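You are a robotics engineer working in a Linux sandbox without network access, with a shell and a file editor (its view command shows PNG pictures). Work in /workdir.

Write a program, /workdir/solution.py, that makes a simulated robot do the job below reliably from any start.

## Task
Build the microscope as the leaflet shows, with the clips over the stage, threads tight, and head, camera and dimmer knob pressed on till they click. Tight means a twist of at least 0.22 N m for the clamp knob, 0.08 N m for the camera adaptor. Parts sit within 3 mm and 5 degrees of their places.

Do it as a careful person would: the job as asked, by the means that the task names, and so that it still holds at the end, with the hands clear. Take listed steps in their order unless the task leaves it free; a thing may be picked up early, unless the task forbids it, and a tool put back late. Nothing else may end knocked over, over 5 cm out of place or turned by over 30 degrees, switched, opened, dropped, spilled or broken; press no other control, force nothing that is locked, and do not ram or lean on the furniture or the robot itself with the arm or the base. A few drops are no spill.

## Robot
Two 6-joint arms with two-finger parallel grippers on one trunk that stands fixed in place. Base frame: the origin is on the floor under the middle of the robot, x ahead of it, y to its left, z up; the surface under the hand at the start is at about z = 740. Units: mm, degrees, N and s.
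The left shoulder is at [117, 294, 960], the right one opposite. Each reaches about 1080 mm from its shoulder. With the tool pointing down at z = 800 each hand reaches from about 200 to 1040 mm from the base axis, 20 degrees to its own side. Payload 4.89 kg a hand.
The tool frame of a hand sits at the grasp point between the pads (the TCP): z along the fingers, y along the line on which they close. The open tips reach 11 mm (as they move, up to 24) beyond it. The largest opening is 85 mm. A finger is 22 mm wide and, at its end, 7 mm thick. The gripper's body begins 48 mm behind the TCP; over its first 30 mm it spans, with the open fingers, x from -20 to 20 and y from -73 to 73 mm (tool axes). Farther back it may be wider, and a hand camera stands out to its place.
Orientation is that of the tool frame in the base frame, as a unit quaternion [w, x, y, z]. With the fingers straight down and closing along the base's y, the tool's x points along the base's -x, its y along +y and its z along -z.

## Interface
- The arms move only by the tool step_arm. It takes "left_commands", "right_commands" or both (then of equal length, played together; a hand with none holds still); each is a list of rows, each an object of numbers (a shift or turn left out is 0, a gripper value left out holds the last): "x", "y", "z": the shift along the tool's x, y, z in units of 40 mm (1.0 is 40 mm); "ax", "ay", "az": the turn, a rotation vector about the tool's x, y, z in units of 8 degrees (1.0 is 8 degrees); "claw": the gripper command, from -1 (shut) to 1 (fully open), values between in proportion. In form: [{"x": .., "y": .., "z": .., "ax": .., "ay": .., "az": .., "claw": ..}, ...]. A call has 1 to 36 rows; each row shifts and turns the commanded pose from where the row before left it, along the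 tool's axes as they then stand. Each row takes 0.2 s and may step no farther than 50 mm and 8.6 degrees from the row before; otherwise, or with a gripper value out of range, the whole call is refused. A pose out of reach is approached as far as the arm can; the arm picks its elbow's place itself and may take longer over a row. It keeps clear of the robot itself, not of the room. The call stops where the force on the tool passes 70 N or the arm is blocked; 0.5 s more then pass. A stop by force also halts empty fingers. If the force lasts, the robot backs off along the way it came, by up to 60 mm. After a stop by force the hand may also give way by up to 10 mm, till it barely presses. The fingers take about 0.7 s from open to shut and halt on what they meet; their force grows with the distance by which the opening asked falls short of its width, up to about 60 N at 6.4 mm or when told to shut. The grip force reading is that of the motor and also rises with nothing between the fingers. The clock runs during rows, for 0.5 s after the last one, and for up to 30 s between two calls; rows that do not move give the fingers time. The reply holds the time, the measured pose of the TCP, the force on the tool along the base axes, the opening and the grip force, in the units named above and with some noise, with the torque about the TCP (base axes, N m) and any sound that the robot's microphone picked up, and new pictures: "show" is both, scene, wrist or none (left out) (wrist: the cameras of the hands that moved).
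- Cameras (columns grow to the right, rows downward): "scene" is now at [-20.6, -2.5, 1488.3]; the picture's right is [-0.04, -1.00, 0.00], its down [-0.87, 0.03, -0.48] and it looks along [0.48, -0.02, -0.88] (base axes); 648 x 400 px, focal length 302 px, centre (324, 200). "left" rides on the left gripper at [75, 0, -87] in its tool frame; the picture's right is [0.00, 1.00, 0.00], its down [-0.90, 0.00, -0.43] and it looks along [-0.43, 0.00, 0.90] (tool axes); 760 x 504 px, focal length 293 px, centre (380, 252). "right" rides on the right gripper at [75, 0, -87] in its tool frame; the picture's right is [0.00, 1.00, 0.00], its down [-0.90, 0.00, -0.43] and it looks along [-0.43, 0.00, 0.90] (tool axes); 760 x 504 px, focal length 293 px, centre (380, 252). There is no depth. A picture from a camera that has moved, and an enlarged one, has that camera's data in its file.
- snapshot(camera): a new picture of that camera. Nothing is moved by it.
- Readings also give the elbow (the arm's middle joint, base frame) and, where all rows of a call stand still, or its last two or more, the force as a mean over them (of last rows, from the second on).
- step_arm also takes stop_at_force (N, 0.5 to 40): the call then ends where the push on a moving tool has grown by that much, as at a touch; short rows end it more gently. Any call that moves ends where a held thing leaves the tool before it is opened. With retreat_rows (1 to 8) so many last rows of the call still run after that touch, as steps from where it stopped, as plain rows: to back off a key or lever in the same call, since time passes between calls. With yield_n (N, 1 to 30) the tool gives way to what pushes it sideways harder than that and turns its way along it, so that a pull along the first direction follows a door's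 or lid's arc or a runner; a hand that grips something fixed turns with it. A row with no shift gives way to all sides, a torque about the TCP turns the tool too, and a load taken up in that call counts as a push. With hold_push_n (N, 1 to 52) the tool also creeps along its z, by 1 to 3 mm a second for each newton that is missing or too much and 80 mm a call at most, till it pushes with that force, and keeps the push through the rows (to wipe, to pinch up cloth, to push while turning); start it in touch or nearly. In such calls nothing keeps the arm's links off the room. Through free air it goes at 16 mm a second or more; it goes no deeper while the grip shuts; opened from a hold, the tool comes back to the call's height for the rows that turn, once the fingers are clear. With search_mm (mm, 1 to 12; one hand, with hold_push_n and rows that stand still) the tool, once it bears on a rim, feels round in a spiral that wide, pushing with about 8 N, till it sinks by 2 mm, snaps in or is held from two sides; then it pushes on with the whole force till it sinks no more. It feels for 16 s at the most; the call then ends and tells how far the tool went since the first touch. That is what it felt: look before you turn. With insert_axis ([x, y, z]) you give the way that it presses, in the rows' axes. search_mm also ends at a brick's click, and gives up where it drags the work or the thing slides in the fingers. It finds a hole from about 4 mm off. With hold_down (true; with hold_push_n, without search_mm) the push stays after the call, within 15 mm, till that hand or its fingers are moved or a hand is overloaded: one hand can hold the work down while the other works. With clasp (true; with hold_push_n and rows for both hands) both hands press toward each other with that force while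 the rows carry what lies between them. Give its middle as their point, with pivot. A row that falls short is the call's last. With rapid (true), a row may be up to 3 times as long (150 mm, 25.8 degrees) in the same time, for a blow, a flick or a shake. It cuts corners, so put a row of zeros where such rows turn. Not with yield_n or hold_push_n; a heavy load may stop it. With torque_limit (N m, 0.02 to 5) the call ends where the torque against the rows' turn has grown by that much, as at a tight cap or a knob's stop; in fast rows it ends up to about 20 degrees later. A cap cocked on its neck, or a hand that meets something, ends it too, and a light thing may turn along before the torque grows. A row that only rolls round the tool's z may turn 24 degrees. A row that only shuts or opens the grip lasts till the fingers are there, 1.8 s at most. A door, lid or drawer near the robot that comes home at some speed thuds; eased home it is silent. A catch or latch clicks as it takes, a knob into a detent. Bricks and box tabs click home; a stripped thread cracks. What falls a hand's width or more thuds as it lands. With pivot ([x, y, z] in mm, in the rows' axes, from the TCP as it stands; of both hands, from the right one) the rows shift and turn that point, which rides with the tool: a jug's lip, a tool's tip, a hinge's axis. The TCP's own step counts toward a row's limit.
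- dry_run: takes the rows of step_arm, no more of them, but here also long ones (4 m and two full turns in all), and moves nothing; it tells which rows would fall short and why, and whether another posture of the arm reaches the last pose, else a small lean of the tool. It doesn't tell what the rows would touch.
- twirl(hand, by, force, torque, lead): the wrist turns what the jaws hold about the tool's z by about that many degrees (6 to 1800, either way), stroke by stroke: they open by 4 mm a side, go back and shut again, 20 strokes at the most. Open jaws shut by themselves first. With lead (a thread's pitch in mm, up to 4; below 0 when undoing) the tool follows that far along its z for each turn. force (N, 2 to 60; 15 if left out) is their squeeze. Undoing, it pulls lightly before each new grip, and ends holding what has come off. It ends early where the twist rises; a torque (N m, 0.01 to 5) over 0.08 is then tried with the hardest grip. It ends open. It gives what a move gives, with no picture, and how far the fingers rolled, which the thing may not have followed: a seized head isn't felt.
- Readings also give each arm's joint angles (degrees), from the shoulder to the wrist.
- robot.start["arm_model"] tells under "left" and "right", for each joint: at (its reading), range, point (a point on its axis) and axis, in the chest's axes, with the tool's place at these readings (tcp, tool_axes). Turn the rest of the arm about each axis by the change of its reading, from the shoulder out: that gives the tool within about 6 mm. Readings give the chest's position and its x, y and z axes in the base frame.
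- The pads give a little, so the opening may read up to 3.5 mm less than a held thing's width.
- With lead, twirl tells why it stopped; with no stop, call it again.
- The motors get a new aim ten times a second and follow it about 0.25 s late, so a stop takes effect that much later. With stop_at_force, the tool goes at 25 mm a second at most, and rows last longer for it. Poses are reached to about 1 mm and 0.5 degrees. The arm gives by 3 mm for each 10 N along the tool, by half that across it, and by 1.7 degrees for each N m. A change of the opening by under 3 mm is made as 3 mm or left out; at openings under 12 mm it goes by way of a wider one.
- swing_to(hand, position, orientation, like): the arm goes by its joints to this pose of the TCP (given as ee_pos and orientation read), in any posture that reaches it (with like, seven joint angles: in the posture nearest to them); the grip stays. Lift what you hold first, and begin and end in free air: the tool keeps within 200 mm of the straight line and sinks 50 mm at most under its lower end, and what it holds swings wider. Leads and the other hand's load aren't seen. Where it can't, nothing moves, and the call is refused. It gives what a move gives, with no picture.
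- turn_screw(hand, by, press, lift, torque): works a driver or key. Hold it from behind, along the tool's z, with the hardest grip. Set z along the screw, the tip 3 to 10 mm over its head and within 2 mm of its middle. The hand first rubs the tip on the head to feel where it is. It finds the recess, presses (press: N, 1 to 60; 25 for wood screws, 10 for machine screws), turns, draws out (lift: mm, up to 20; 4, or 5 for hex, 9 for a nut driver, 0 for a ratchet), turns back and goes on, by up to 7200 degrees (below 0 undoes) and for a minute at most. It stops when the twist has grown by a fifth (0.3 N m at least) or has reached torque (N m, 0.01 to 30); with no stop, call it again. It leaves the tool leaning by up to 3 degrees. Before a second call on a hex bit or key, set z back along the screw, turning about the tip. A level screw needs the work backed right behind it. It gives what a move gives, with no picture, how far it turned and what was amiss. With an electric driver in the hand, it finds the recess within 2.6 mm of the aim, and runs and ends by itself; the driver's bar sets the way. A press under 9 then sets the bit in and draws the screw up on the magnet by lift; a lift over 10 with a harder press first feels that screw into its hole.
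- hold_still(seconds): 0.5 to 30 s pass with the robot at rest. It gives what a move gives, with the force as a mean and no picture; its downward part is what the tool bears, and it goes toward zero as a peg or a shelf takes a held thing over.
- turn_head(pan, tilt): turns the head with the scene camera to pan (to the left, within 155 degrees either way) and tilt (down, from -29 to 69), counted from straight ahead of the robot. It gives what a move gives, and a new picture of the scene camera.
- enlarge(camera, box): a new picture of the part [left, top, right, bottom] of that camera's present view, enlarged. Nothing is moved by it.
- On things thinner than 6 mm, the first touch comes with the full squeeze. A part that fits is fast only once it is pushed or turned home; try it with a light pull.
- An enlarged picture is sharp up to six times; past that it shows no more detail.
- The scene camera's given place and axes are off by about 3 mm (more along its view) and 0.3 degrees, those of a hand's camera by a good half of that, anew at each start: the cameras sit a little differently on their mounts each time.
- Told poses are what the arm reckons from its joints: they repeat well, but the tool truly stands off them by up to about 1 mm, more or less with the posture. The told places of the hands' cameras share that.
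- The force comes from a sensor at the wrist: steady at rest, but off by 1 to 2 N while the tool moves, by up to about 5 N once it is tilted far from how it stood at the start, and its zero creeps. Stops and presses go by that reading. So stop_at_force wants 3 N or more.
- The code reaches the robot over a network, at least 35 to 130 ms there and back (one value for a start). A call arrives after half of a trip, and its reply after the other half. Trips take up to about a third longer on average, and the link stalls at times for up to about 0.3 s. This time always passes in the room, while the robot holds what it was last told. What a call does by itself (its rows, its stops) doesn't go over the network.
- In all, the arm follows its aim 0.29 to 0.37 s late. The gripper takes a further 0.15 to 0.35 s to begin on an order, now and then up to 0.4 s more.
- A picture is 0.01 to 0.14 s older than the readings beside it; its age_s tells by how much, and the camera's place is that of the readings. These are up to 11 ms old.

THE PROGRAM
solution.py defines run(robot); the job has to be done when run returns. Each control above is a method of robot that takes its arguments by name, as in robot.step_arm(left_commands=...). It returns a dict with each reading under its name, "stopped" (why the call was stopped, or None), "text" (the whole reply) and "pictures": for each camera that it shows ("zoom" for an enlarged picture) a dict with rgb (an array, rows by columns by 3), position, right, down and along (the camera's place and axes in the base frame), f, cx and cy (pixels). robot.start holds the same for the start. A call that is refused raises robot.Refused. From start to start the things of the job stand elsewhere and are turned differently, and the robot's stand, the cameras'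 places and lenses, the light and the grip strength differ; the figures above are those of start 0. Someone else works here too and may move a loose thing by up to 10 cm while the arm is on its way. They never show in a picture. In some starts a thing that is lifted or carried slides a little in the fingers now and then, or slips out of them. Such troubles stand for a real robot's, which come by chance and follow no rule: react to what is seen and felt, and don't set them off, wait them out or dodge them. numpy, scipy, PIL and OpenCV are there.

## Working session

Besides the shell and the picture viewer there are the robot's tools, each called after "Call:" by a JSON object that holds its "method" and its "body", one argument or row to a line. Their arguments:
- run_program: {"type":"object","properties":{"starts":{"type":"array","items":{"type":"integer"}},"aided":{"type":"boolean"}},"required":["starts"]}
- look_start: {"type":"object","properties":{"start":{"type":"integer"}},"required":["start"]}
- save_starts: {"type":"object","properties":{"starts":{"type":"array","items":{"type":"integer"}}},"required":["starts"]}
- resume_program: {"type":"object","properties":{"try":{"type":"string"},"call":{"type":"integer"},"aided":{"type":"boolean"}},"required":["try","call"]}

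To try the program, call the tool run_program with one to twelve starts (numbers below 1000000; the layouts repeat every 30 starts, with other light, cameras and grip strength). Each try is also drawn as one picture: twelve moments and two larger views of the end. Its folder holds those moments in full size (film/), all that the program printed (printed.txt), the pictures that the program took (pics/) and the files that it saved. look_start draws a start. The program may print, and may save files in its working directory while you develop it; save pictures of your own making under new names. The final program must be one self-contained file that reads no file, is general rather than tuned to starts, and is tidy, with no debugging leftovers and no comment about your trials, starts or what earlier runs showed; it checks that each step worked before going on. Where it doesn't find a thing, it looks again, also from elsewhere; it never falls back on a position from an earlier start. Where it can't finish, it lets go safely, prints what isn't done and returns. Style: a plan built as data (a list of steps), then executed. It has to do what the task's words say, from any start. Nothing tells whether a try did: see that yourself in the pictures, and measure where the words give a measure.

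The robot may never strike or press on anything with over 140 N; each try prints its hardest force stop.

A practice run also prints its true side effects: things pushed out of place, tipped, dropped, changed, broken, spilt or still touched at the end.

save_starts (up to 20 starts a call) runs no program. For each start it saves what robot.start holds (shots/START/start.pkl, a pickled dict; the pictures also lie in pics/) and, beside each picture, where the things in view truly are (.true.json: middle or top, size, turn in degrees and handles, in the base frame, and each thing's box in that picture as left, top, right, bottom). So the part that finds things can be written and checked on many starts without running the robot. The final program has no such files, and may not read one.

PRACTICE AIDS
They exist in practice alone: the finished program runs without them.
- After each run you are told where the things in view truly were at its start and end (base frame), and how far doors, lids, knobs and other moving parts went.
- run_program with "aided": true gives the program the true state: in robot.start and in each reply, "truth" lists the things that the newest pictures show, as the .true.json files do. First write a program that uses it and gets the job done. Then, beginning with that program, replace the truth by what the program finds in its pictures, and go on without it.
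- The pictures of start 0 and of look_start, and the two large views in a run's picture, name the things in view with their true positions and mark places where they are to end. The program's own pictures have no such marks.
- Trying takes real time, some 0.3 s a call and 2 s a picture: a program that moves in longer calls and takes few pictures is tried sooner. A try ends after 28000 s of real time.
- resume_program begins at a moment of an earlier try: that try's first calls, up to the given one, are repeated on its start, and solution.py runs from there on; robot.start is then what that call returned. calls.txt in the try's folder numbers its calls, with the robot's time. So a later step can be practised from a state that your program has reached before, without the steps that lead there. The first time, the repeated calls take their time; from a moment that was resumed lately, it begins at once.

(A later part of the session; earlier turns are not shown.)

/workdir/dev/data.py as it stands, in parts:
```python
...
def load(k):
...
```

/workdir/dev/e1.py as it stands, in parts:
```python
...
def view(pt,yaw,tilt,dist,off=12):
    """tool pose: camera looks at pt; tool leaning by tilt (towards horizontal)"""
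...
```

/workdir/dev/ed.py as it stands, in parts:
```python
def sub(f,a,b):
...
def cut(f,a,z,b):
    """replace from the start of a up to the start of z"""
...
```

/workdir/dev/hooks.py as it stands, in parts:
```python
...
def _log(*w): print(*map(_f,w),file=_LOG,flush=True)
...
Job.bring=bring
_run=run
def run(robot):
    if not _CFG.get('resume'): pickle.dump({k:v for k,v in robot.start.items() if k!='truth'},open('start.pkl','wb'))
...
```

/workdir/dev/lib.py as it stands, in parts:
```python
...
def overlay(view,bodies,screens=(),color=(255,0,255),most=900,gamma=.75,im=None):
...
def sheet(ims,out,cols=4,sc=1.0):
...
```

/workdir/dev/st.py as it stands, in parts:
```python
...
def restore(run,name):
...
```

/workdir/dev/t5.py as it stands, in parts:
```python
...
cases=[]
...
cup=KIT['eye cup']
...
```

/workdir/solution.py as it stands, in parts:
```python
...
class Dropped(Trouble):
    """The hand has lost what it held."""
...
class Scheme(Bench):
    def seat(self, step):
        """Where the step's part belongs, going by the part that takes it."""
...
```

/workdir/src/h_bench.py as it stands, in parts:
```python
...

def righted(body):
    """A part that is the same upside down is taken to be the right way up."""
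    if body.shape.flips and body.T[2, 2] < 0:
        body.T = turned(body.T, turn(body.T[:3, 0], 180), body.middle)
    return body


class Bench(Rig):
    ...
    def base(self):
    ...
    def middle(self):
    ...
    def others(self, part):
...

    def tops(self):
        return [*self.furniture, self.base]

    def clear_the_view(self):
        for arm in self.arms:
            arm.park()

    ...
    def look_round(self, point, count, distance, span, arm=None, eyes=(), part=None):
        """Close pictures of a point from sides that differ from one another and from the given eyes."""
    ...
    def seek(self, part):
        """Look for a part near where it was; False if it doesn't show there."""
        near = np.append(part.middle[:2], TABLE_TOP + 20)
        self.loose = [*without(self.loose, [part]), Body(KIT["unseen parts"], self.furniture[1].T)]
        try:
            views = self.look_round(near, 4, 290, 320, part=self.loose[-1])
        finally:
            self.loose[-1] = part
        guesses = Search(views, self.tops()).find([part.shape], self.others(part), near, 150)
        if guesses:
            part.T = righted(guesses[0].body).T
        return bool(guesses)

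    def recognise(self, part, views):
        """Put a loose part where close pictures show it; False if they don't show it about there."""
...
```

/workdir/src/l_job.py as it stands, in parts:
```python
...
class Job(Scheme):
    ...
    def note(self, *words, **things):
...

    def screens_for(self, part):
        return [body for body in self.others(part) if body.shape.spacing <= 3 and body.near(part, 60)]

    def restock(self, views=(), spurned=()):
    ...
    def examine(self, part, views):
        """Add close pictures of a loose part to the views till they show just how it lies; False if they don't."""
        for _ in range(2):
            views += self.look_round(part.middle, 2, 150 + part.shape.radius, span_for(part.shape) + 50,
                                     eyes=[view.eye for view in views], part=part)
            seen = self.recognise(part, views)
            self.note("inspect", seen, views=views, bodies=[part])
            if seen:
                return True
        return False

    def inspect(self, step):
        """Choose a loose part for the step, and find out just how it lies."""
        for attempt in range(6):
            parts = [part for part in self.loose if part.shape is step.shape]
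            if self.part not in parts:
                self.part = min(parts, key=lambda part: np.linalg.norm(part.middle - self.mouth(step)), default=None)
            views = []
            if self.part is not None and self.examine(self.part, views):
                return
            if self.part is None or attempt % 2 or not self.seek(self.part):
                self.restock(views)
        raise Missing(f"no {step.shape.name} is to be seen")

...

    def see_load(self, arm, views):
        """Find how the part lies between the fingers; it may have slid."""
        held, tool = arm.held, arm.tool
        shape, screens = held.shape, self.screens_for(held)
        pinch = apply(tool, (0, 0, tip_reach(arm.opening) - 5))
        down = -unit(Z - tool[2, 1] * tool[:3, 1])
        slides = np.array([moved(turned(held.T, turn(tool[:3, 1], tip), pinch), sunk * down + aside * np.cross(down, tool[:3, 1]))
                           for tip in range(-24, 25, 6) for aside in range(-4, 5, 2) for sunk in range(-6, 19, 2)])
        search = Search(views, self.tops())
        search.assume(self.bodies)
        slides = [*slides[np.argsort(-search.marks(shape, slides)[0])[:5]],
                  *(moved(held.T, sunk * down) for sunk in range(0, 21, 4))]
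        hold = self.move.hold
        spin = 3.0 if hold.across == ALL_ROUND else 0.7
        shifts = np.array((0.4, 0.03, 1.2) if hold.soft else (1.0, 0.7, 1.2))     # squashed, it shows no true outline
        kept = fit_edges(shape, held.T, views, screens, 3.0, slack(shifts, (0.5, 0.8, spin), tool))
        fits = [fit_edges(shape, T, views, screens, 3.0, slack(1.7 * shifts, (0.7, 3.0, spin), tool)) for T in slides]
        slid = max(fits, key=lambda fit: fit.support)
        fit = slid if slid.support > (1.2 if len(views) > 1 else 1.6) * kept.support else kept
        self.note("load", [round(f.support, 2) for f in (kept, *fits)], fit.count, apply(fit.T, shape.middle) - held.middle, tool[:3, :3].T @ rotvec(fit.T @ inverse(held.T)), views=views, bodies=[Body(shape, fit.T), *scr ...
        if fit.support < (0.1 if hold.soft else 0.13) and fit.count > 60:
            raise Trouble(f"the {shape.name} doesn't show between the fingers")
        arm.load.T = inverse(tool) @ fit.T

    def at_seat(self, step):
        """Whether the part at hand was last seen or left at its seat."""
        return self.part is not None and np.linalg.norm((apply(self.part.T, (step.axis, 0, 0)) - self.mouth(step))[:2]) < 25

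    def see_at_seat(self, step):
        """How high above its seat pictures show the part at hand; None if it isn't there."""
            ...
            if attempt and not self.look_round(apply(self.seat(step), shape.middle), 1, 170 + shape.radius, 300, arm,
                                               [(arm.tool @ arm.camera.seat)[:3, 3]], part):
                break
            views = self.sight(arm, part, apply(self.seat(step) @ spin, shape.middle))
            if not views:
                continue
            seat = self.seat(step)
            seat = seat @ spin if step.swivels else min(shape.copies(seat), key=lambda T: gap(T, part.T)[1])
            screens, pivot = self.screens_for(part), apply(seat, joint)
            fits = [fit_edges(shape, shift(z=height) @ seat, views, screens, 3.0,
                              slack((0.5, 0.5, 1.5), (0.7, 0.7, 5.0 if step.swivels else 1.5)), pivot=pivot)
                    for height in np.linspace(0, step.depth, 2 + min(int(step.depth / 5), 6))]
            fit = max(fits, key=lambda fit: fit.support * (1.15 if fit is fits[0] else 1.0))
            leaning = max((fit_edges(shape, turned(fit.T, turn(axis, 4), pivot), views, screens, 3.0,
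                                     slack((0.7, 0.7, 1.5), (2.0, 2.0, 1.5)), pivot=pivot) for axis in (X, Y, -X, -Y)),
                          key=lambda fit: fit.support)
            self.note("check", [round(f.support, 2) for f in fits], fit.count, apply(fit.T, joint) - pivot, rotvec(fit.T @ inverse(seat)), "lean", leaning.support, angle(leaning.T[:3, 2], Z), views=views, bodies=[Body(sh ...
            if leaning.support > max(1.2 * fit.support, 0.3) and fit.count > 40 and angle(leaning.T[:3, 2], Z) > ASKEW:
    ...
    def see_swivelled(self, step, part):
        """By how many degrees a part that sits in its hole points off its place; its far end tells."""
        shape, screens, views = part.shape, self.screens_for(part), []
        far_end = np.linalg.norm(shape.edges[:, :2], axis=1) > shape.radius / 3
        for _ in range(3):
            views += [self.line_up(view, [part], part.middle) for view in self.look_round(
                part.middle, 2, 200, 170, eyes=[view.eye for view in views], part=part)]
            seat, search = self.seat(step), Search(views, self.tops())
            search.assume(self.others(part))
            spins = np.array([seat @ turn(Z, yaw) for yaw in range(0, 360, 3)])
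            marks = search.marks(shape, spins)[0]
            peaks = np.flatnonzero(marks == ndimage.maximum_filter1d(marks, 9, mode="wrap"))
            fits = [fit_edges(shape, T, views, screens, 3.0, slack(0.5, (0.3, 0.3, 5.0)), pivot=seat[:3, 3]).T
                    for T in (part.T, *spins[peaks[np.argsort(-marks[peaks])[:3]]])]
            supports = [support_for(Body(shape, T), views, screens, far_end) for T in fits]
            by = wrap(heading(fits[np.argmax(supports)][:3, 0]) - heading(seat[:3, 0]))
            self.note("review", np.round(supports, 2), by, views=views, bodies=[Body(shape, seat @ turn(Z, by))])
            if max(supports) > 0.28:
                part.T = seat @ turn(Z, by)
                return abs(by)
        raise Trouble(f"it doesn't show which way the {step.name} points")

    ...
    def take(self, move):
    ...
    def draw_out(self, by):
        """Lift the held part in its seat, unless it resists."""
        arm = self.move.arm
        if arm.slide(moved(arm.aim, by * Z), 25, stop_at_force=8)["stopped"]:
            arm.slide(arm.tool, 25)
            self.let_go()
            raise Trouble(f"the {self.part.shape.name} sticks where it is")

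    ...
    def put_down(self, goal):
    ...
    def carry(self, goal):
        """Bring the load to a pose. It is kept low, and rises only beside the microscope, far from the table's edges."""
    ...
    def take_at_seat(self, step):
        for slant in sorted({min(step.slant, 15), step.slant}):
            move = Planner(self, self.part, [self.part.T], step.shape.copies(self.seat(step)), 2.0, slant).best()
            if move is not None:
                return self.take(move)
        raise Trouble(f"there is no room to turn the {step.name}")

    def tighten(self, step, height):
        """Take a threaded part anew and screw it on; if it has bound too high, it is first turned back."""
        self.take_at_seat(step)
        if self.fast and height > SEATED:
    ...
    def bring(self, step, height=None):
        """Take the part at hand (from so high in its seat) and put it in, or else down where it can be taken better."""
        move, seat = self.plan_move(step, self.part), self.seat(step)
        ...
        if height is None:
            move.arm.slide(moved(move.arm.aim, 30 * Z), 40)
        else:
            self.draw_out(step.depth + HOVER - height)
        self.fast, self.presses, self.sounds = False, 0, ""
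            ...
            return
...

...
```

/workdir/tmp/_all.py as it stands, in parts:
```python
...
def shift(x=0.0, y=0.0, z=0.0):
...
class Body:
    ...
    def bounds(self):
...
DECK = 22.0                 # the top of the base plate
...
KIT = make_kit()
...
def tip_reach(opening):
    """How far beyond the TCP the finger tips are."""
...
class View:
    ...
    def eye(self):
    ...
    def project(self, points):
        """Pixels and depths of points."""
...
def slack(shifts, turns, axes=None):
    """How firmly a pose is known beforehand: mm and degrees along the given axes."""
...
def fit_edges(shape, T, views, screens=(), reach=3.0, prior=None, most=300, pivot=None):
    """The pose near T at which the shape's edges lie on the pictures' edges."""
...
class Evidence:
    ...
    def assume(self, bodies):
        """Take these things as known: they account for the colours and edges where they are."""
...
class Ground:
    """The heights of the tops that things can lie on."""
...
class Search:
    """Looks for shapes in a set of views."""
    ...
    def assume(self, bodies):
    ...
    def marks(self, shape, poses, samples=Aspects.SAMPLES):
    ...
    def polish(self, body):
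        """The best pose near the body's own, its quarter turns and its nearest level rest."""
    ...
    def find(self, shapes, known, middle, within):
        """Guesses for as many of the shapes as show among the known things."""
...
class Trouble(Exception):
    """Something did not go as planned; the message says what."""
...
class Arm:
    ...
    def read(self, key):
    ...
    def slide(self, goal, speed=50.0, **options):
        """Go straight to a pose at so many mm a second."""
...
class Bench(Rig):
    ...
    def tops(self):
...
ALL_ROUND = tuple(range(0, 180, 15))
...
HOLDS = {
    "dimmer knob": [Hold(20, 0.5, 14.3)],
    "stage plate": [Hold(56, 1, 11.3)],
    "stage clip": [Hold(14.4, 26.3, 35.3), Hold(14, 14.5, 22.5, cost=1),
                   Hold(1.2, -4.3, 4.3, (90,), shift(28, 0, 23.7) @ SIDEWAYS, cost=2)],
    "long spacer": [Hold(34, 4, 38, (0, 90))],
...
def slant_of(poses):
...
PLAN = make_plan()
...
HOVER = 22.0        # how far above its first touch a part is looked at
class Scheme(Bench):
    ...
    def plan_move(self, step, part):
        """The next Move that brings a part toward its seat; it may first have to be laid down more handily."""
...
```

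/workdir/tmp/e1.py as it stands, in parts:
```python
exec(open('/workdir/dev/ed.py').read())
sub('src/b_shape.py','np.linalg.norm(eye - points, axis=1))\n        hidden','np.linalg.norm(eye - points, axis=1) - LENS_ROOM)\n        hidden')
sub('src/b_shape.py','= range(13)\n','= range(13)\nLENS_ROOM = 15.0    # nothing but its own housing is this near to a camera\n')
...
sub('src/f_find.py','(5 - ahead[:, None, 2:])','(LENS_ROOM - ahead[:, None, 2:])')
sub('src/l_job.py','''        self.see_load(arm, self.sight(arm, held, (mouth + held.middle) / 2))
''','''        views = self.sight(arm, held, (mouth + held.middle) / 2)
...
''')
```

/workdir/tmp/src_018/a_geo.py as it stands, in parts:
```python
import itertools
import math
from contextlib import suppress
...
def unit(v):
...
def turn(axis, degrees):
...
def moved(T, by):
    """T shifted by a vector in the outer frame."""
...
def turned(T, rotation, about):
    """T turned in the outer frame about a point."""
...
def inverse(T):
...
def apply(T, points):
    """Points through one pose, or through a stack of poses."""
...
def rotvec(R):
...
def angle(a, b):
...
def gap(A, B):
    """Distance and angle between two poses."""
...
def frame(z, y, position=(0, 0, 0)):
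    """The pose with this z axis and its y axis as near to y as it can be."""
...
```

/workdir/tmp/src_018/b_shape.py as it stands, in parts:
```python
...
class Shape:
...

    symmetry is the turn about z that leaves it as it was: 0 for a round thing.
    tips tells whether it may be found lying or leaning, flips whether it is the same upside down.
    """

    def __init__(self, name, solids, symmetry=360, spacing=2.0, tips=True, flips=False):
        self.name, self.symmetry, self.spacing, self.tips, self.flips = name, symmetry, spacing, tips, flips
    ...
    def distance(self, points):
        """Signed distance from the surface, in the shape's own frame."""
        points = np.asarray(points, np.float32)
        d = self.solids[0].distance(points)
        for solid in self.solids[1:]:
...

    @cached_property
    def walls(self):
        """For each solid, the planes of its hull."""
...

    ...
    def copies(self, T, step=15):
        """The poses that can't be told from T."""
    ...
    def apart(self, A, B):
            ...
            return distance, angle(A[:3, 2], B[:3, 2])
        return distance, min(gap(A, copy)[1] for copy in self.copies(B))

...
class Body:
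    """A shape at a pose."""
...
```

```bash
cd /workdir && python - <<'E'
exec(open('dev/ed.py').read())
sub('src/a_geo.py','import itertools\n','import copy\nimport itertools\n')
sub('src/b_shape.py','''    tips tells whether it may be found lying or leaning, flips whether it is the same upside down.
    """
''','''    tips tells whether it may be found lying or leaning, flips whether it is the same upside down.
    """
    scale = np.ones(3, np.float32)
''')
sub('src/b_shape.py','''        points = np.asarray(points, np.float32)
        d = self.solids[0]''','''        points = np.asarray(points, np.float32) / self.scale
        d = self.solids[0]''')
sub('src/b_shape.py','''    @cached_property
    def walls(self):''','''    def squashed(self, factor):
        """The shape with the edges that it shows when it is pressed together along y."""
        shape = copy.copy(self)
        shape.scale = np.array([1, factor, 1], np.float32)
        shape.edges, shape.ways = self.edges * shape.scale, self.ways * shape.scale
        return shape

    @cached_property
    def walls(self):''')
sub('src/b_shape.py','''min(gap(A, copy)[1] for copy in self.copies(B))''','''min(gap(A, T)[1] for T in self.copies(B))''')
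cut('src/l_job.py','''    def see_load(self, arm, views):''','''    def at_seat(self, step):''','''    def see_load(self, arm, views):
        """Find how the part lies between the fingers; it may have slid."""
        held, tool, hold = arm.held, arm.tool, self.move.hold
        shape, screens, spin = held.shape, self.screens_for(held), np.eye(4)
        if hold.soft:
            shape = shape.squashed(arm.opening / hold.width)
            spin = inverse(held.T) @ frame(held.T[:3, 2], tool[:3, 1], held.T[:3, 3])
        pinch = apply(tool, (0, 0, tip_reach(arm.opening) - 5))
        down = -unit(Z - tool[2, 1] * tool[:3, 1])
        across = np.cross(down, tool[:3, 1])
        slides = np.array([moved(turned(held.T, turn(tool[:3, 1], tip), pinch), sunk * down + aside * across)
                           for tip in range(-24, 25, 6) for aside in range(-4, 5, 2) for sunk in range(-6, 19, 2)])
        search = Search(views, self.tops())
        search.assume(self.bodies)
        slides = [*slides[np.argsort(-search.marks(held.shape, slides)[0])[:5]],
                  *(moved(held.T, sunk * down) for sunk in range(0, 21, 4))]
        shifts = np.array((1.0, 0.3 if hold.soft else 0.7, 1.2))
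        roll = 3.0 if hold.across == ALL_ROUND and not hold.soft else 0.7
        kept = fit_edges(shape, held.T @ spin, views, screens, 3.0, slack(shifts, (0.5, 0.8, roll), tool))
        fits = [fit_edges(shape, T @ spin, views, screens, 3.0, slack(1.7 * shifts, (0.7, 3.0, roll), tool))
                for T in slides]
        slid = max(fits, key=lambda fit: fit.support)
        fit = slid if slid.support > (1.2 if len(views) > 1 else 1.6) * kept.support else kept
        self.note("load", [round(f.support, 2) for f in (kept, *fits)], fit.count, apply(fit.T, shape.middle) - held.middle, tool[:3, :3].T @ rotvec(fit.T @ inverse(held.T @ spin)), views=views, bodies=[Body(shape, fit.T), *screens], prior=held)
        if fit.support < 0.13 and fit.count > 60:
            raise Trouble(f"the {shape.name} doesn't show between the fingers")
        arm.load.T = inverse(tool) @ fit.T @ inverse(spin)

''')
E
cat > dev/t6.py <<'E'
exec(open('/workdir/dev/t5.py').read().split("if __name__")[0])
for run,n in cases:
    job=restore(run,f'n{n:03d}');P=pickle.load(open(f'/workdir/runs/{run}/n{n:03d}.pkl','rb'))
    arm=[a for a in job.arms if a.load][0];prior=P.get('prior')
    if prior is None: prior=arm.held.T
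    arm.load.T=inverse(arm.tool)@prior
    class M: hold=HOLDS['eye cup'][0]
    job.move=M;W=[];job.note=lambda *w,**k:W.append(w)
    c=[t for t in P['truth'] if t['name']=='eye cup'];mid=lambda:sum(arm.held.bounds)/2
    if not c: continue
    t=min(c,key=lambda t:np.linalg.norm(mid()-t['centre']));e0=(mid()-t['centre']).round(1)
    try: job.see_load(arm,job.views)
    except Trouble as e: print(e)
    print(run,n,len(job.views),W[0][1][0],max(W[0][1][1:]),'prior',e0,'now',(mid()-t['centre']).round(1),round(angle(arm.held.T[:3,2],Z)),t.get('tilt'),flush=True)
E
OMP_NUM_THREADS=1 python dev/t6.py
```

```text
013_start0 91 2 0.47 0.47 prior [-0.3  0.6  0.1] now [ 0.1  0.8 -0.4] 0 1
013_start0 95 2 0.32 0.33 prior [ 0.2  0.2 -0.3] now [ 0.3  1.2 -0.7] 0 0
013_start13 92 2 0.46 0.48 prior [-1.  -0.3  0.2] now [-0.5 -1.3 -0.5] 0 1
013_start13 96 2 0.43 0.43 prior [-1.  -1.8 -0.4] now [-0.7 -1.6 -1.6] 0 0
013_start19 88 2 0.45 0.46 prior [-1.3  1.3 -0.3] now [-0.7  1.9 -0.9] 1 0
013_start19 92 2 0.51 0.51 prior [-0.7  0.1  0.1] now [-1.3  0.6 -0.6] 1 1
013_start3 88 2 0.49 0.51 prior [-0.2  1.1  0.1] now [ 0.7  2.  -0.3] 0 0
013_start3 92 2 0.5 0.5 prior [-0.5  0.1 -1.2] now [-0.4  0.8 -0.8] 0 1
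015_start1 88 2 0.35 0.36 prior [ 0.6 -0.8  0.3] now [ 1.4 -0.9 -0.4] 1 1
015_start1 93 2 0.32 0.33 prior [-0.2 -1.  -0.8] now [-0.  -1.5 -0.9] 1 1
015_start2 87 2 0.47 0.47 prior [ 0.7 -0.7 -0. ] now [ 1.1 -0.  -0.5] 0 0
015_start2 92 2 0.51 0.51 prior [-0.2  1.2 -0.1] now [-0.4  1.2 -0.6] 0 0
015_start4 89 2 0.52 0.52 prior [ 0.9 -0.5 -0.3] now [ 1.5  0.3 -0.2] 1 0
015_start4 94 2 0.52 0.52 prior [ 1.1  0.  -0.2] now [ 0.8  0.5 -0.6] 0 0
015_start5 91 2 0.45 0.46 prior [-0.5 -0.1  0.2] now [-0.5 -0.4 -0. ] 1 2
015_start5 96 2 0.51 0.51 prior [-1.  -1.2 -0.1] now [-0.8 -1.3 -0.4] 0 0
015_start6 88 2 0.2 0.29 prior [-0.6  0.3 -1. ] now [-0.5  1.7 -0.9] 0 0
015_start6 97 2 0.38 0.39 prior [ 0.2  1.9 -1. ] now [-0.3  1.5 -0.8] 0 0
016_start11 88 2 0.44 0.43 prior [ 0.5 -1.  -0.2] now [ 0.8 -0.9 -0.4] 0 0
016_start11 92 2 0.38 0.39 prior [-0.3 -0.4 -0.8] now [-0.1 -0.6 -0.5] 0 1
016_start12 94 2 0.36 0.37 prior [ 0.5 -0.2 -0.2] now [ 0.8  0.2 -0.4] 1 1
016_start12 98 2 0.46 0.45 prior [ 0.1  0.  -0.6] now [-0.  -0.2 -0.3] 1 1
016_start12 102 2 0.13 0.15 prior [-0.   1.   4.9] now [0.5 1.4 2.8] 0 13
016_start7 103 2 0.48 0.49 prior [-1.5  0.7 -0.8] now [-1.8  0.1 -1.2] 0 1
016_start7 107 2 0.54 0.55 prior [-0.5 -0.2 -0.2] now [-1.2  0.5 -0.7] 1 0
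016_start8 92 2 0.36 0.37 prior [ 2.1 -0.3  0.9] now [ 1.1  0.2 -0.4] 1 1
016_start8 96 2 0.37 0.37 prior [ 0.5 -0.2 -0.6] now [-0.5 -0.4 -0.4] 0 0
016_start9 95 2 0.44 0.44 prior [-1.9  0.7 -0.6] now [-2.   0.9 -0.9] 0 1
016_start9 99 2 0.39 0.41 prior [-1.  -0.3 -0.9] now [-1.8 -0.8 -0.6] 0 1
017_start14 94 2 0.43 0.43 prior [-1.   0.2  0.5] now [-0.6 -0.1  0. ] 0 1
017_start14 98 2 0.36 0.37 prior [-1.6  0.2 -0.3] now [-1.7  0.2 -0.6] 0 1
017_start15 103 2 0.47 0.49 prior [-0.7  0.7 -0.7] now [ 0.8  0.3 -1.1] 0 0
017_start15 107 2 0.51 0.53 prior [ 0.5 -0.1 -0.4] now [-0.3  0.1 -0.7] 1 1
017_start16 97 2 0.34 0.35 prior [ 0.1  0.4 -0.5] now [ 0.5  0.6 -0.7] 1 1
017_start16 101 2 0.39 0.4 prior [ 0.5  0.5 -0.5] now [ 0.1  1.1 -0.2] 1 1
017_start17 86 2 0.38 0.39 prior [ 0.9 -0.2 -1.1] now [ 0.7  0.  -0. ] 1 1
017_start17 90 2 0.51 0.51 prior [ 0.7  0.6 -1. ] now [ 0.6  1.2 -0.9] 1 1
018_start10 116 2 0.39 0.4 prior [ 0.6 -0.2 -0.1] now [ 0.5  0.8 -0.4] 0 1
018_start10 120 2 0.44 0.45 prior [-0.  -0.   0.8] now [-1.1  1.  -0.5] 0 0
018_start33 113 2 0.47 0.52 prior [-0.4 -0.8 -0.6] now [ 1.1  0.9 -0.4] 0 0
018_start33 119 2 0.51 0.52 prior [-0.1  0.3 -1.1] now [-0.3  1.1 -1.1] 0 1
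018_start39 92 2 0.35 0.36 prior [1.6 0.  0.6] now [ 0.7 -0.1 -0. ] 1 0
018_start39 96 2 0.43 0.42 prior [ 0.6 -0.2  0.1] now [ 0.6  0.3 -0.6] 1 1
018_start44 95 2 0.49 0.5 prior [-0.7  0.3 -0.3] now [-0.1 -0.2 -0.9] 1 1
018_start44 99 2 0.45 0.47 prior [-1.   0.2 -0.6] now [ 1.   1.8 -1.4] 0 1
```

```bash
cd /workdir && cat > tmp/q.py <<'E'
exec(open('/workdir/dev/st.py').read())
ims=[]
for run,n in (('018_start44',99),('018_start33',113)):
    job=restore(run,f'n{n:03d}');P=pickle.load(open(f'/workdir/runs/{run}/n{n:03d}.pkl','rb'))
    arm=[a for a in job.arms if a.load][0];arm.load.T=inverse(arm.tool)@P['prior']
    class M: hold=HOLDS['eye cup'][0]
    job.move=M;W=[];job.note=lambda *w,**k:W.append((w,k))
    job.see_load(arm,job.views);print(W[0][0],arm.tool[:3,:3].T@W[0][0][3])
    for v in job.views:
        im=overlay(v,W[0][1]['bodies'][:1],most=200,gamma=.55);c=v.project(arm.held.middle)[0].astype(int)
        ims.append(cv2.resize(im[max(c[1]-130,0):c[1]+130,max(c[0]-150,0):c[0]+150],None,fx=1.3,fy=1.3))
sheet(ims,'tmp/a.png',4)
E
OMP_NUM_THREADS=1 python tmp/q.py
```

```text
('load', [0.44, 0.47, 0.14, 0.46, 0.47, 0.47, 0.47, 0.25, 0.12, 0.12, 0.1, 0.11], 420, array([ 2.  ,  1.53, -0.8 ]), array([ 0.4 ,  0.1 , -0.02])) [-2.19  1.23  0.81]
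('load', [0.47, 0.15, 0.51, 0.15, 0.13, 0.11, 0.51, 0.16, 0.1, 0.09, 0.09, 0.09], 457, array([1.49, 1.61, 0.24]), array([-0.45,  0.38, -0.03])) [-1.15 -1.88 -0.23]
```

View /workdir/tmp/a.png

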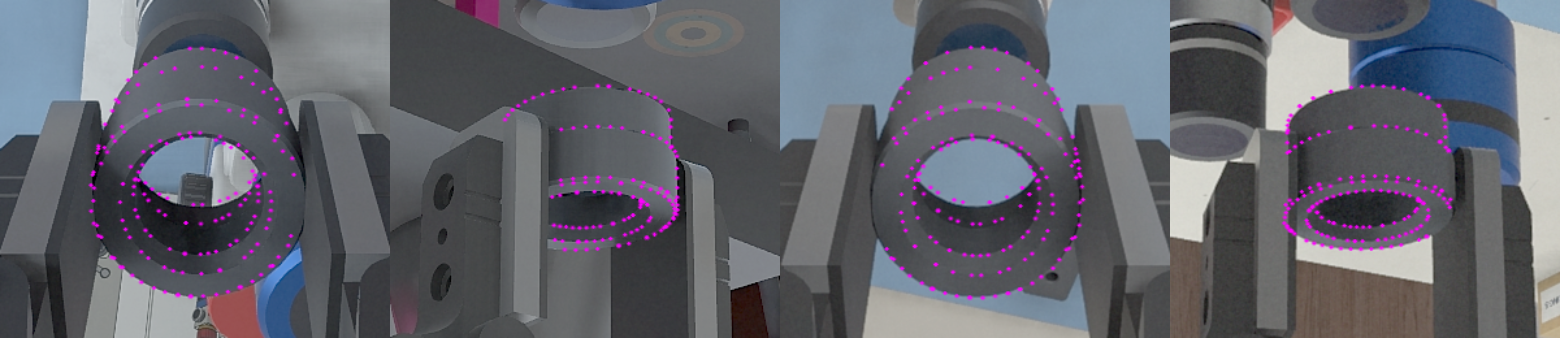

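```bash
cd /workdir && cat > tmp/q.py <<'E'
exec(open('/workdir/dev/t5.py').read().split("if __name__")[0])
R=[]
for run,n in cases[-16:]:
    job=restore(run,f'n{n:03d}');P=pickle.load(open(f'/workdir/runs/{run}/n{n:03d}.pkl','rb'))
    arm=[a for a in job.arms if a.load][0];tool=arm.tool;prior=P['prior']
    T=frame(prior[:3,2],tool[:3,1],prior[:3,3]);out=[];ys=[]
    for more in (-1,0,.7,1.4,2.1,2.8):
        f=fit_edges(cup.squashed((arm.opening+more)/35),T,job.views,job.noted[1:],3.,slack((1.5,.3,1.2),(.5,1.5,.5),tool));out.append(round(f.support,2));ys.append(round(float((tool[:3,:3].T@(f.T[:3,3]-T[:3,3]))[1]),1))
    print(run,n,round(arm.opening,1),out,ys,flush=True);R.append(out)
print(np.mean(R,0))
E
OMP_NUM_THREADS=1 python tmp/q.py
```

```text
017_start14 94 29.4 [0.33, 0.43, 0.45, 0.36, 0.34, 0.32] [0.2, 0.2, 0.3, 0.0, -0.3, -0.5]
017_start14 98 30.1 [0.3, 0.36, 0.44, 0.47, 0.4, 0.32] [-0.2, -0.1, 0.1, 0.2, 0.2, 0.2]
017_start15 103 30.4 [0.36, 0.47, 0.47, 0.34, 0.32, 0.3] [1.0, 1.4, 1.5, 1.1, 0.9, 0.7]
017_start15 107 29.6 [0.42, 0.52, 0.45, 0.38, 0.37, 0.35] [-0.5, -0.6, -0.6, -0.2, 0.0, 0.2]
017_start16 97 30.1 [0.3, 0.34, 0.37, 0.35, 0.3, 0.27] [0.1, 0.4, 0.5, 0.5, 0.3, 0.1]
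017_start16 101 30.1 [0.28, 0.39, 0.4, 0.33, 0.31, 0.29] [0.4, 0.7, 0.6, 0.4, 0.1, -0.0]
017_start17 86 28.8 [0.32, 0.39, 0.44, 0.43, 0.34, 0.31] [0.1, -0.1, -0.2, -0.2, 0.0, 0.3]
017_start17 90 29.2 [0.42, 0.5, 0.38, 0.37, 0.35, 0.34] [-0.5, -0.6, -0.5, -0.1, 0.1, 0.4]
018_start10 116 30.0 [0.32, 0.4, 0.31, 0.28, 0.27, 0.26] [-0.6, -0.8, -0.6, -0.3, -0.1, 0.2]
018_start10 120 29.6 [0.34, 0.44, 0.41, 0.3, 0.3, 0.3] [-0.8, -1.2, -1.2, -0.7, -0.5, -0.3]
018_start33 113 30.4 [0.32, 0.47, 0.17, 0.2, 0.31, 0.32] [-1.4, -1.8, -0.6, -0.6, -1.1, -1.0]
018_start33 119 30.1 [0.4, 0.51, 0.46, 0.35, 0.33, 0.32] [0.6, 0.9, 0.9, 0.5, 0.3, 0.1]
018_start39 92 28.8 [0.29, 0.35, 0.43, 0.49, 0.44, 0.38] [-0.1, 0.3, 0.3, 0.3, 0.3, 0.1]
018_start39 96 30.1 [0.32, 0.42, 0.44, 0.36, 0.33, 0.32] [0.2, 0.4, 0.4, 0.1, -0.1, -0.3]
018_start44 95 29.9 [0.38, 0.49, 0.57, 0.53, 0.45, 0.41] [0.0, -0.4, -0.4, -0.5, -0.3, -0.0]
018_start44 99 30.4 [0.39, 0.44, 0.48, 0.49, 0.21, 0.21] [0.8, 1.2, 1.5, 1.6, 0.4, 0.3]
[0.34 0.43 0.42 0.38 0.34 0.31]
```

```bash
cd /workdir && python - <<'E'
exec(open('dev/ed.py').read())
sub('src/l_job.py','shape.squashed(arm.opening / hold.width)','shape.squashed((arm.opening + 0.3) / hold.width)')
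sub('src/h_bench.py','''def righted(body):''','''def ledge(point):
    """A level top that stands in for whatever bears a part up at this point."""
    return Body(KIT["mat"], shift(*point) @ shift(z=-10))


def righted(body):''')
sub('src/h_bench.py','''    def tops(self):
        return [*self.furniture, self.base]
''','''    def tops(self):
        return [*self.furniture, self.base]

    def aloft(self, part):
        return part.bounds[0][2] > self.base.T[2, 3] + DECK + 25
''')
sub('src/h_bench.py','''        guesses = Search(views, self.tops()).find([part.shape], self.others(part), near, 150)
        if guesses:
            part.T = righted(guesses[0].body).T
        return bool(guesses)
''','''        guesses = views and Search(views, self.tops()).find([part.shape], self.others(part), near, 150)
        if guesses:
            part.T = righted(guesses[0].body).T
        return bool(guesses)

    def seek_aloft(self, part):
        """Look for a part on the microscope's own ledges; False if it doesn't show there."""
        top = max(body.bounds[1][2] for body in self.built.values())
        near = np.append(apply(self.base.T, (35, 0, 0))[:2], top - 40)
        views = self.look_round(near, 4, 260, 260, part=part)
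        if not views:
            return False
        search, guesses = Search(views, [ledge(near)]), []
        search.assume(self.others(part))
        for height in np.arange(top, self.base.T[2, 3] + DECK + 25, -14):
            search.ground = Ground([ledge((*near[:2], height))])
            guesses += search.guesses(part.shape, near, 90)[:2]
        guesses = [guess for guess in guesses if guess.merit > Search.FAIR and guess.views > 1.2
                   and self.aloft(guess.body) and not any(map(guess.body.overlaps, self.built.values()))]
        self.note("aloft", [(g.body.middle.round(), round(g.merit, 2), round(g.score), round(g.views, 1)) for g in sorted(guesses, key=lambda g: -g.score)[:4]], views=views, bodies=[g.body for g in sorted(guesses, key=lambda g: -g.score)[:1]])
        if guesses:
            part.T = righted(max(guesses, key=lambda guess: guess.score).body).T
        return bool(guesses)
''')
sub('src/h_bench.py','''        search = Search(views, self.tops())
        search.assume(self.others(part))
        guesses = [search.polish(part)]''','''        search = Search(views, [ledge((*part.middle[:2], part.bounds[0][2]))] if self.aloft(part) else self.tops())
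        search.assume(self.others(part))
        guesses = [search.polish(part)]''')
sub('src/l_job.py','''            seen = self.recognise(part, views)''','''            seen = bool(views) and self.recognise(part, views)''')
sub('src/l_job.py','''            if self.part is None or attempt % 2 or not self.seek(self.part):
                self.restock(views)
''','''            if self.part is not None and attempt % 2 == 0 and self.seek(self.part):
                continue
            if self.part is None and self.move is not None:
                self.part = Body(step.shape, shift(*self.base.middle))
                self.loose.append(self.part)
            if self.move is None or attempt > 3 or not self.seek_aloft(self.part):
                self.restock(views)
''')
sub('src/l_job.py','''            screens, pivot = self.screens_for(part), apply(seat, joint)
''','''            screens, pivot = self.screens_for(Body(shape, seat), part), apply(seat, joint)
''')
sub('src/l_job.py','''    def screens_for(self, part):
        return [body for body in self.others(part) if body.shape.spacing <= 3 and body.near(part, 60)]
''','''    def screens_for(self, place, part=None):
        """The things that may hide some of a part, where it is or at another place."""
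        return [body for body in self.others(part or place) if body.shape.spacing <= 3 and body.near(place, 60)]
''')
sub('src/l_job.py','''                part.middle, 2, 200, 170, eyes=[view.eye for view in views], part=part)]
''','''                part.middle, 2, 200, 170, eyes=[view.eye for view in views], part=part)]
            if not views:
                break
''')
sub('src/l_job.py','''        self.take(move)
        if height is None:
            move.arm.slide(moved(move.arm.aim, 30 * Z), 40)
        else:
            self.draw_out(step.depth + HOVER - height)
''','''        self.take(move)
        self.draw_out(30 if height is None else step.depth + HOVER - height)
''')
sub('src/l_job.py','''                move.arm.slide(moved(move.arm.aim, 30 * Z), 40)
                self.put_down(move.goal)
                return True''','''                self.draw_out(30)
                self.put_down(move.goal)
                return True''')
sub('src/l_job.py','''"""Lift the held part in its seat, unless it resists."""''','''"""Lift the held part, unless it resists."""''')
E
cat > tmp/q.py <<'E'
exec(open('/workdir/dev/st.py').read())
job=restore('018_start44','n100');views=list(job.views)
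for n in (101,102):
    j=restore('018_start44',f'n{n}');views+=j.views
part=[b for b in job.loose][0];print(part.shape.name,part.middle)
job.look_round=lambda *a,**k:views
job.note=lambda *w,**k:print(*w)
for rep in range(3):
    part.T=shift(*job.base.middle);t0=time.time()
    print(job.seek_aloft(part),part.middle,angle(part.T[:3,2],Z),time.time()-t0)
    print(job.recognise(part,views),part.middle,angle(part.T[:3,2],Z))
sheet([overlay(v,[part],most=200) for v in views],'tmp/a.png',4,.5)
job.part=part;m=job.plan_move(PLAN[-1],part);print(m.arm.side,m.cost,m.goal[:3,3],slant_of(np.array([m.start@m.grasp,m.goal@m.grasp])))
# false alarms: other shapes
for name in ('eyepiece','eye tube','camera adaptor','camera'):
    b=Body(KIT[name],shift(*job.base.middle));job.loose=[part,b];print(name,job.seek_aloft(b))
b=Body(KIT['eye cup'],shift(*job.base.middle));job.loose=[part,b];print('cup',job.seek_aloft(b))
E
OMP_NUM_THREADS=1 python tmp/q.py
```

```text
eye cup [529.5   -6.23 760.  ]
aloft [(array([534.,  -5., 984.]), 0.36, 4627, 2.4)]
True [533.66  -4.72 984.15] 30.636625124430076 2.8360097408294678
True [533.13  -4.23 984.94] 28.776969702067305
aloft [(array([534.,  -4., 984.]), 0.28, 3548, 2.5)]
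True [533.78  -4.25 984.23] 18.888104822242788 2.654836893081665
True [533.13  -4.23 984.93] 28.79840823688614
aloft [(array([534.,  -5., 984.]), 0.36, 4697, 2.4)]
True [533.61  -4.56 983.84] 28.895400045065628 2.7116618156433105
True [533.12  -4.24 984.96] 28.84481238124916
right 6.244835442743602 [528.98  -7.07 972.42] [13.84 15.  ]
aloft []
eyepiece False
aloft []
eye tube False
aloft []
camera adaptor False
aloft []
camera False
aloft []
cup False
```

View /workdir/tmp/a.png

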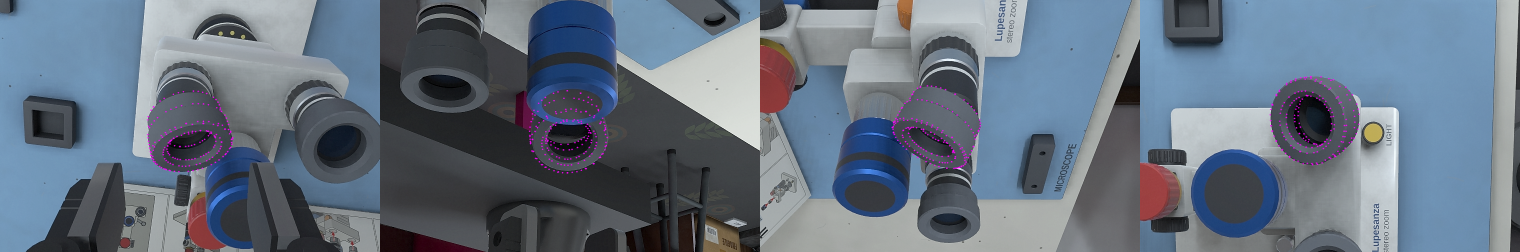

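```bash
cd /workdir && python - <<'E'
exec(open('dev/ed.py').read())
sub('src/l_job.py','''            if self.part is None and self.move is not None:
                self.part = Body(step.shape, shift(*self.base.middle))
                self.loose.append(self.part)
            if self.move is None or attempt > 3 or not self.seek_aloft(self.part):
''','''            if self.part is None:
                self.part = Body(step.shape, self.base.T)
                self.loose.append(self.part)
            if attempt > 3 or not self.seek_aloft(self.part):
''')
sub('dev/hooks.py','''_run=run
''','''_insert=Job.insert;_P={i:u for i,u in _CFG.get('perch',{}).get(str(_K),[])}
def insert(self,step,spin):
    u=_P.pop(PLAN.index(step),None)
    if u is None: return _insert(self,step,spin)
    arm=self.move.arm;goal=shift(*u)@self.seat(step)@spin@inverse(arm.load.T);_log('PERCH',u)
    self.carry(shift(z=45)@goal);arm.slide(goal,20,stop_at_force=4);raise Dropped('test')
Job.insert=insert
_run=run
''')
E
echo '{"bail":3800,"troubles":16,"perch":{"44":[[9,[-55,0,-24]],[12,[-38,0,0]],[18,[37.7,-34,24.7]],[19,[5,0,7]]]}}' > tmp/cfg.json
python dev/build.py dev/hooks.py && python -c "import ast;ast.parse(open('solution.py').read())"
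```

```text
3022 lines
```

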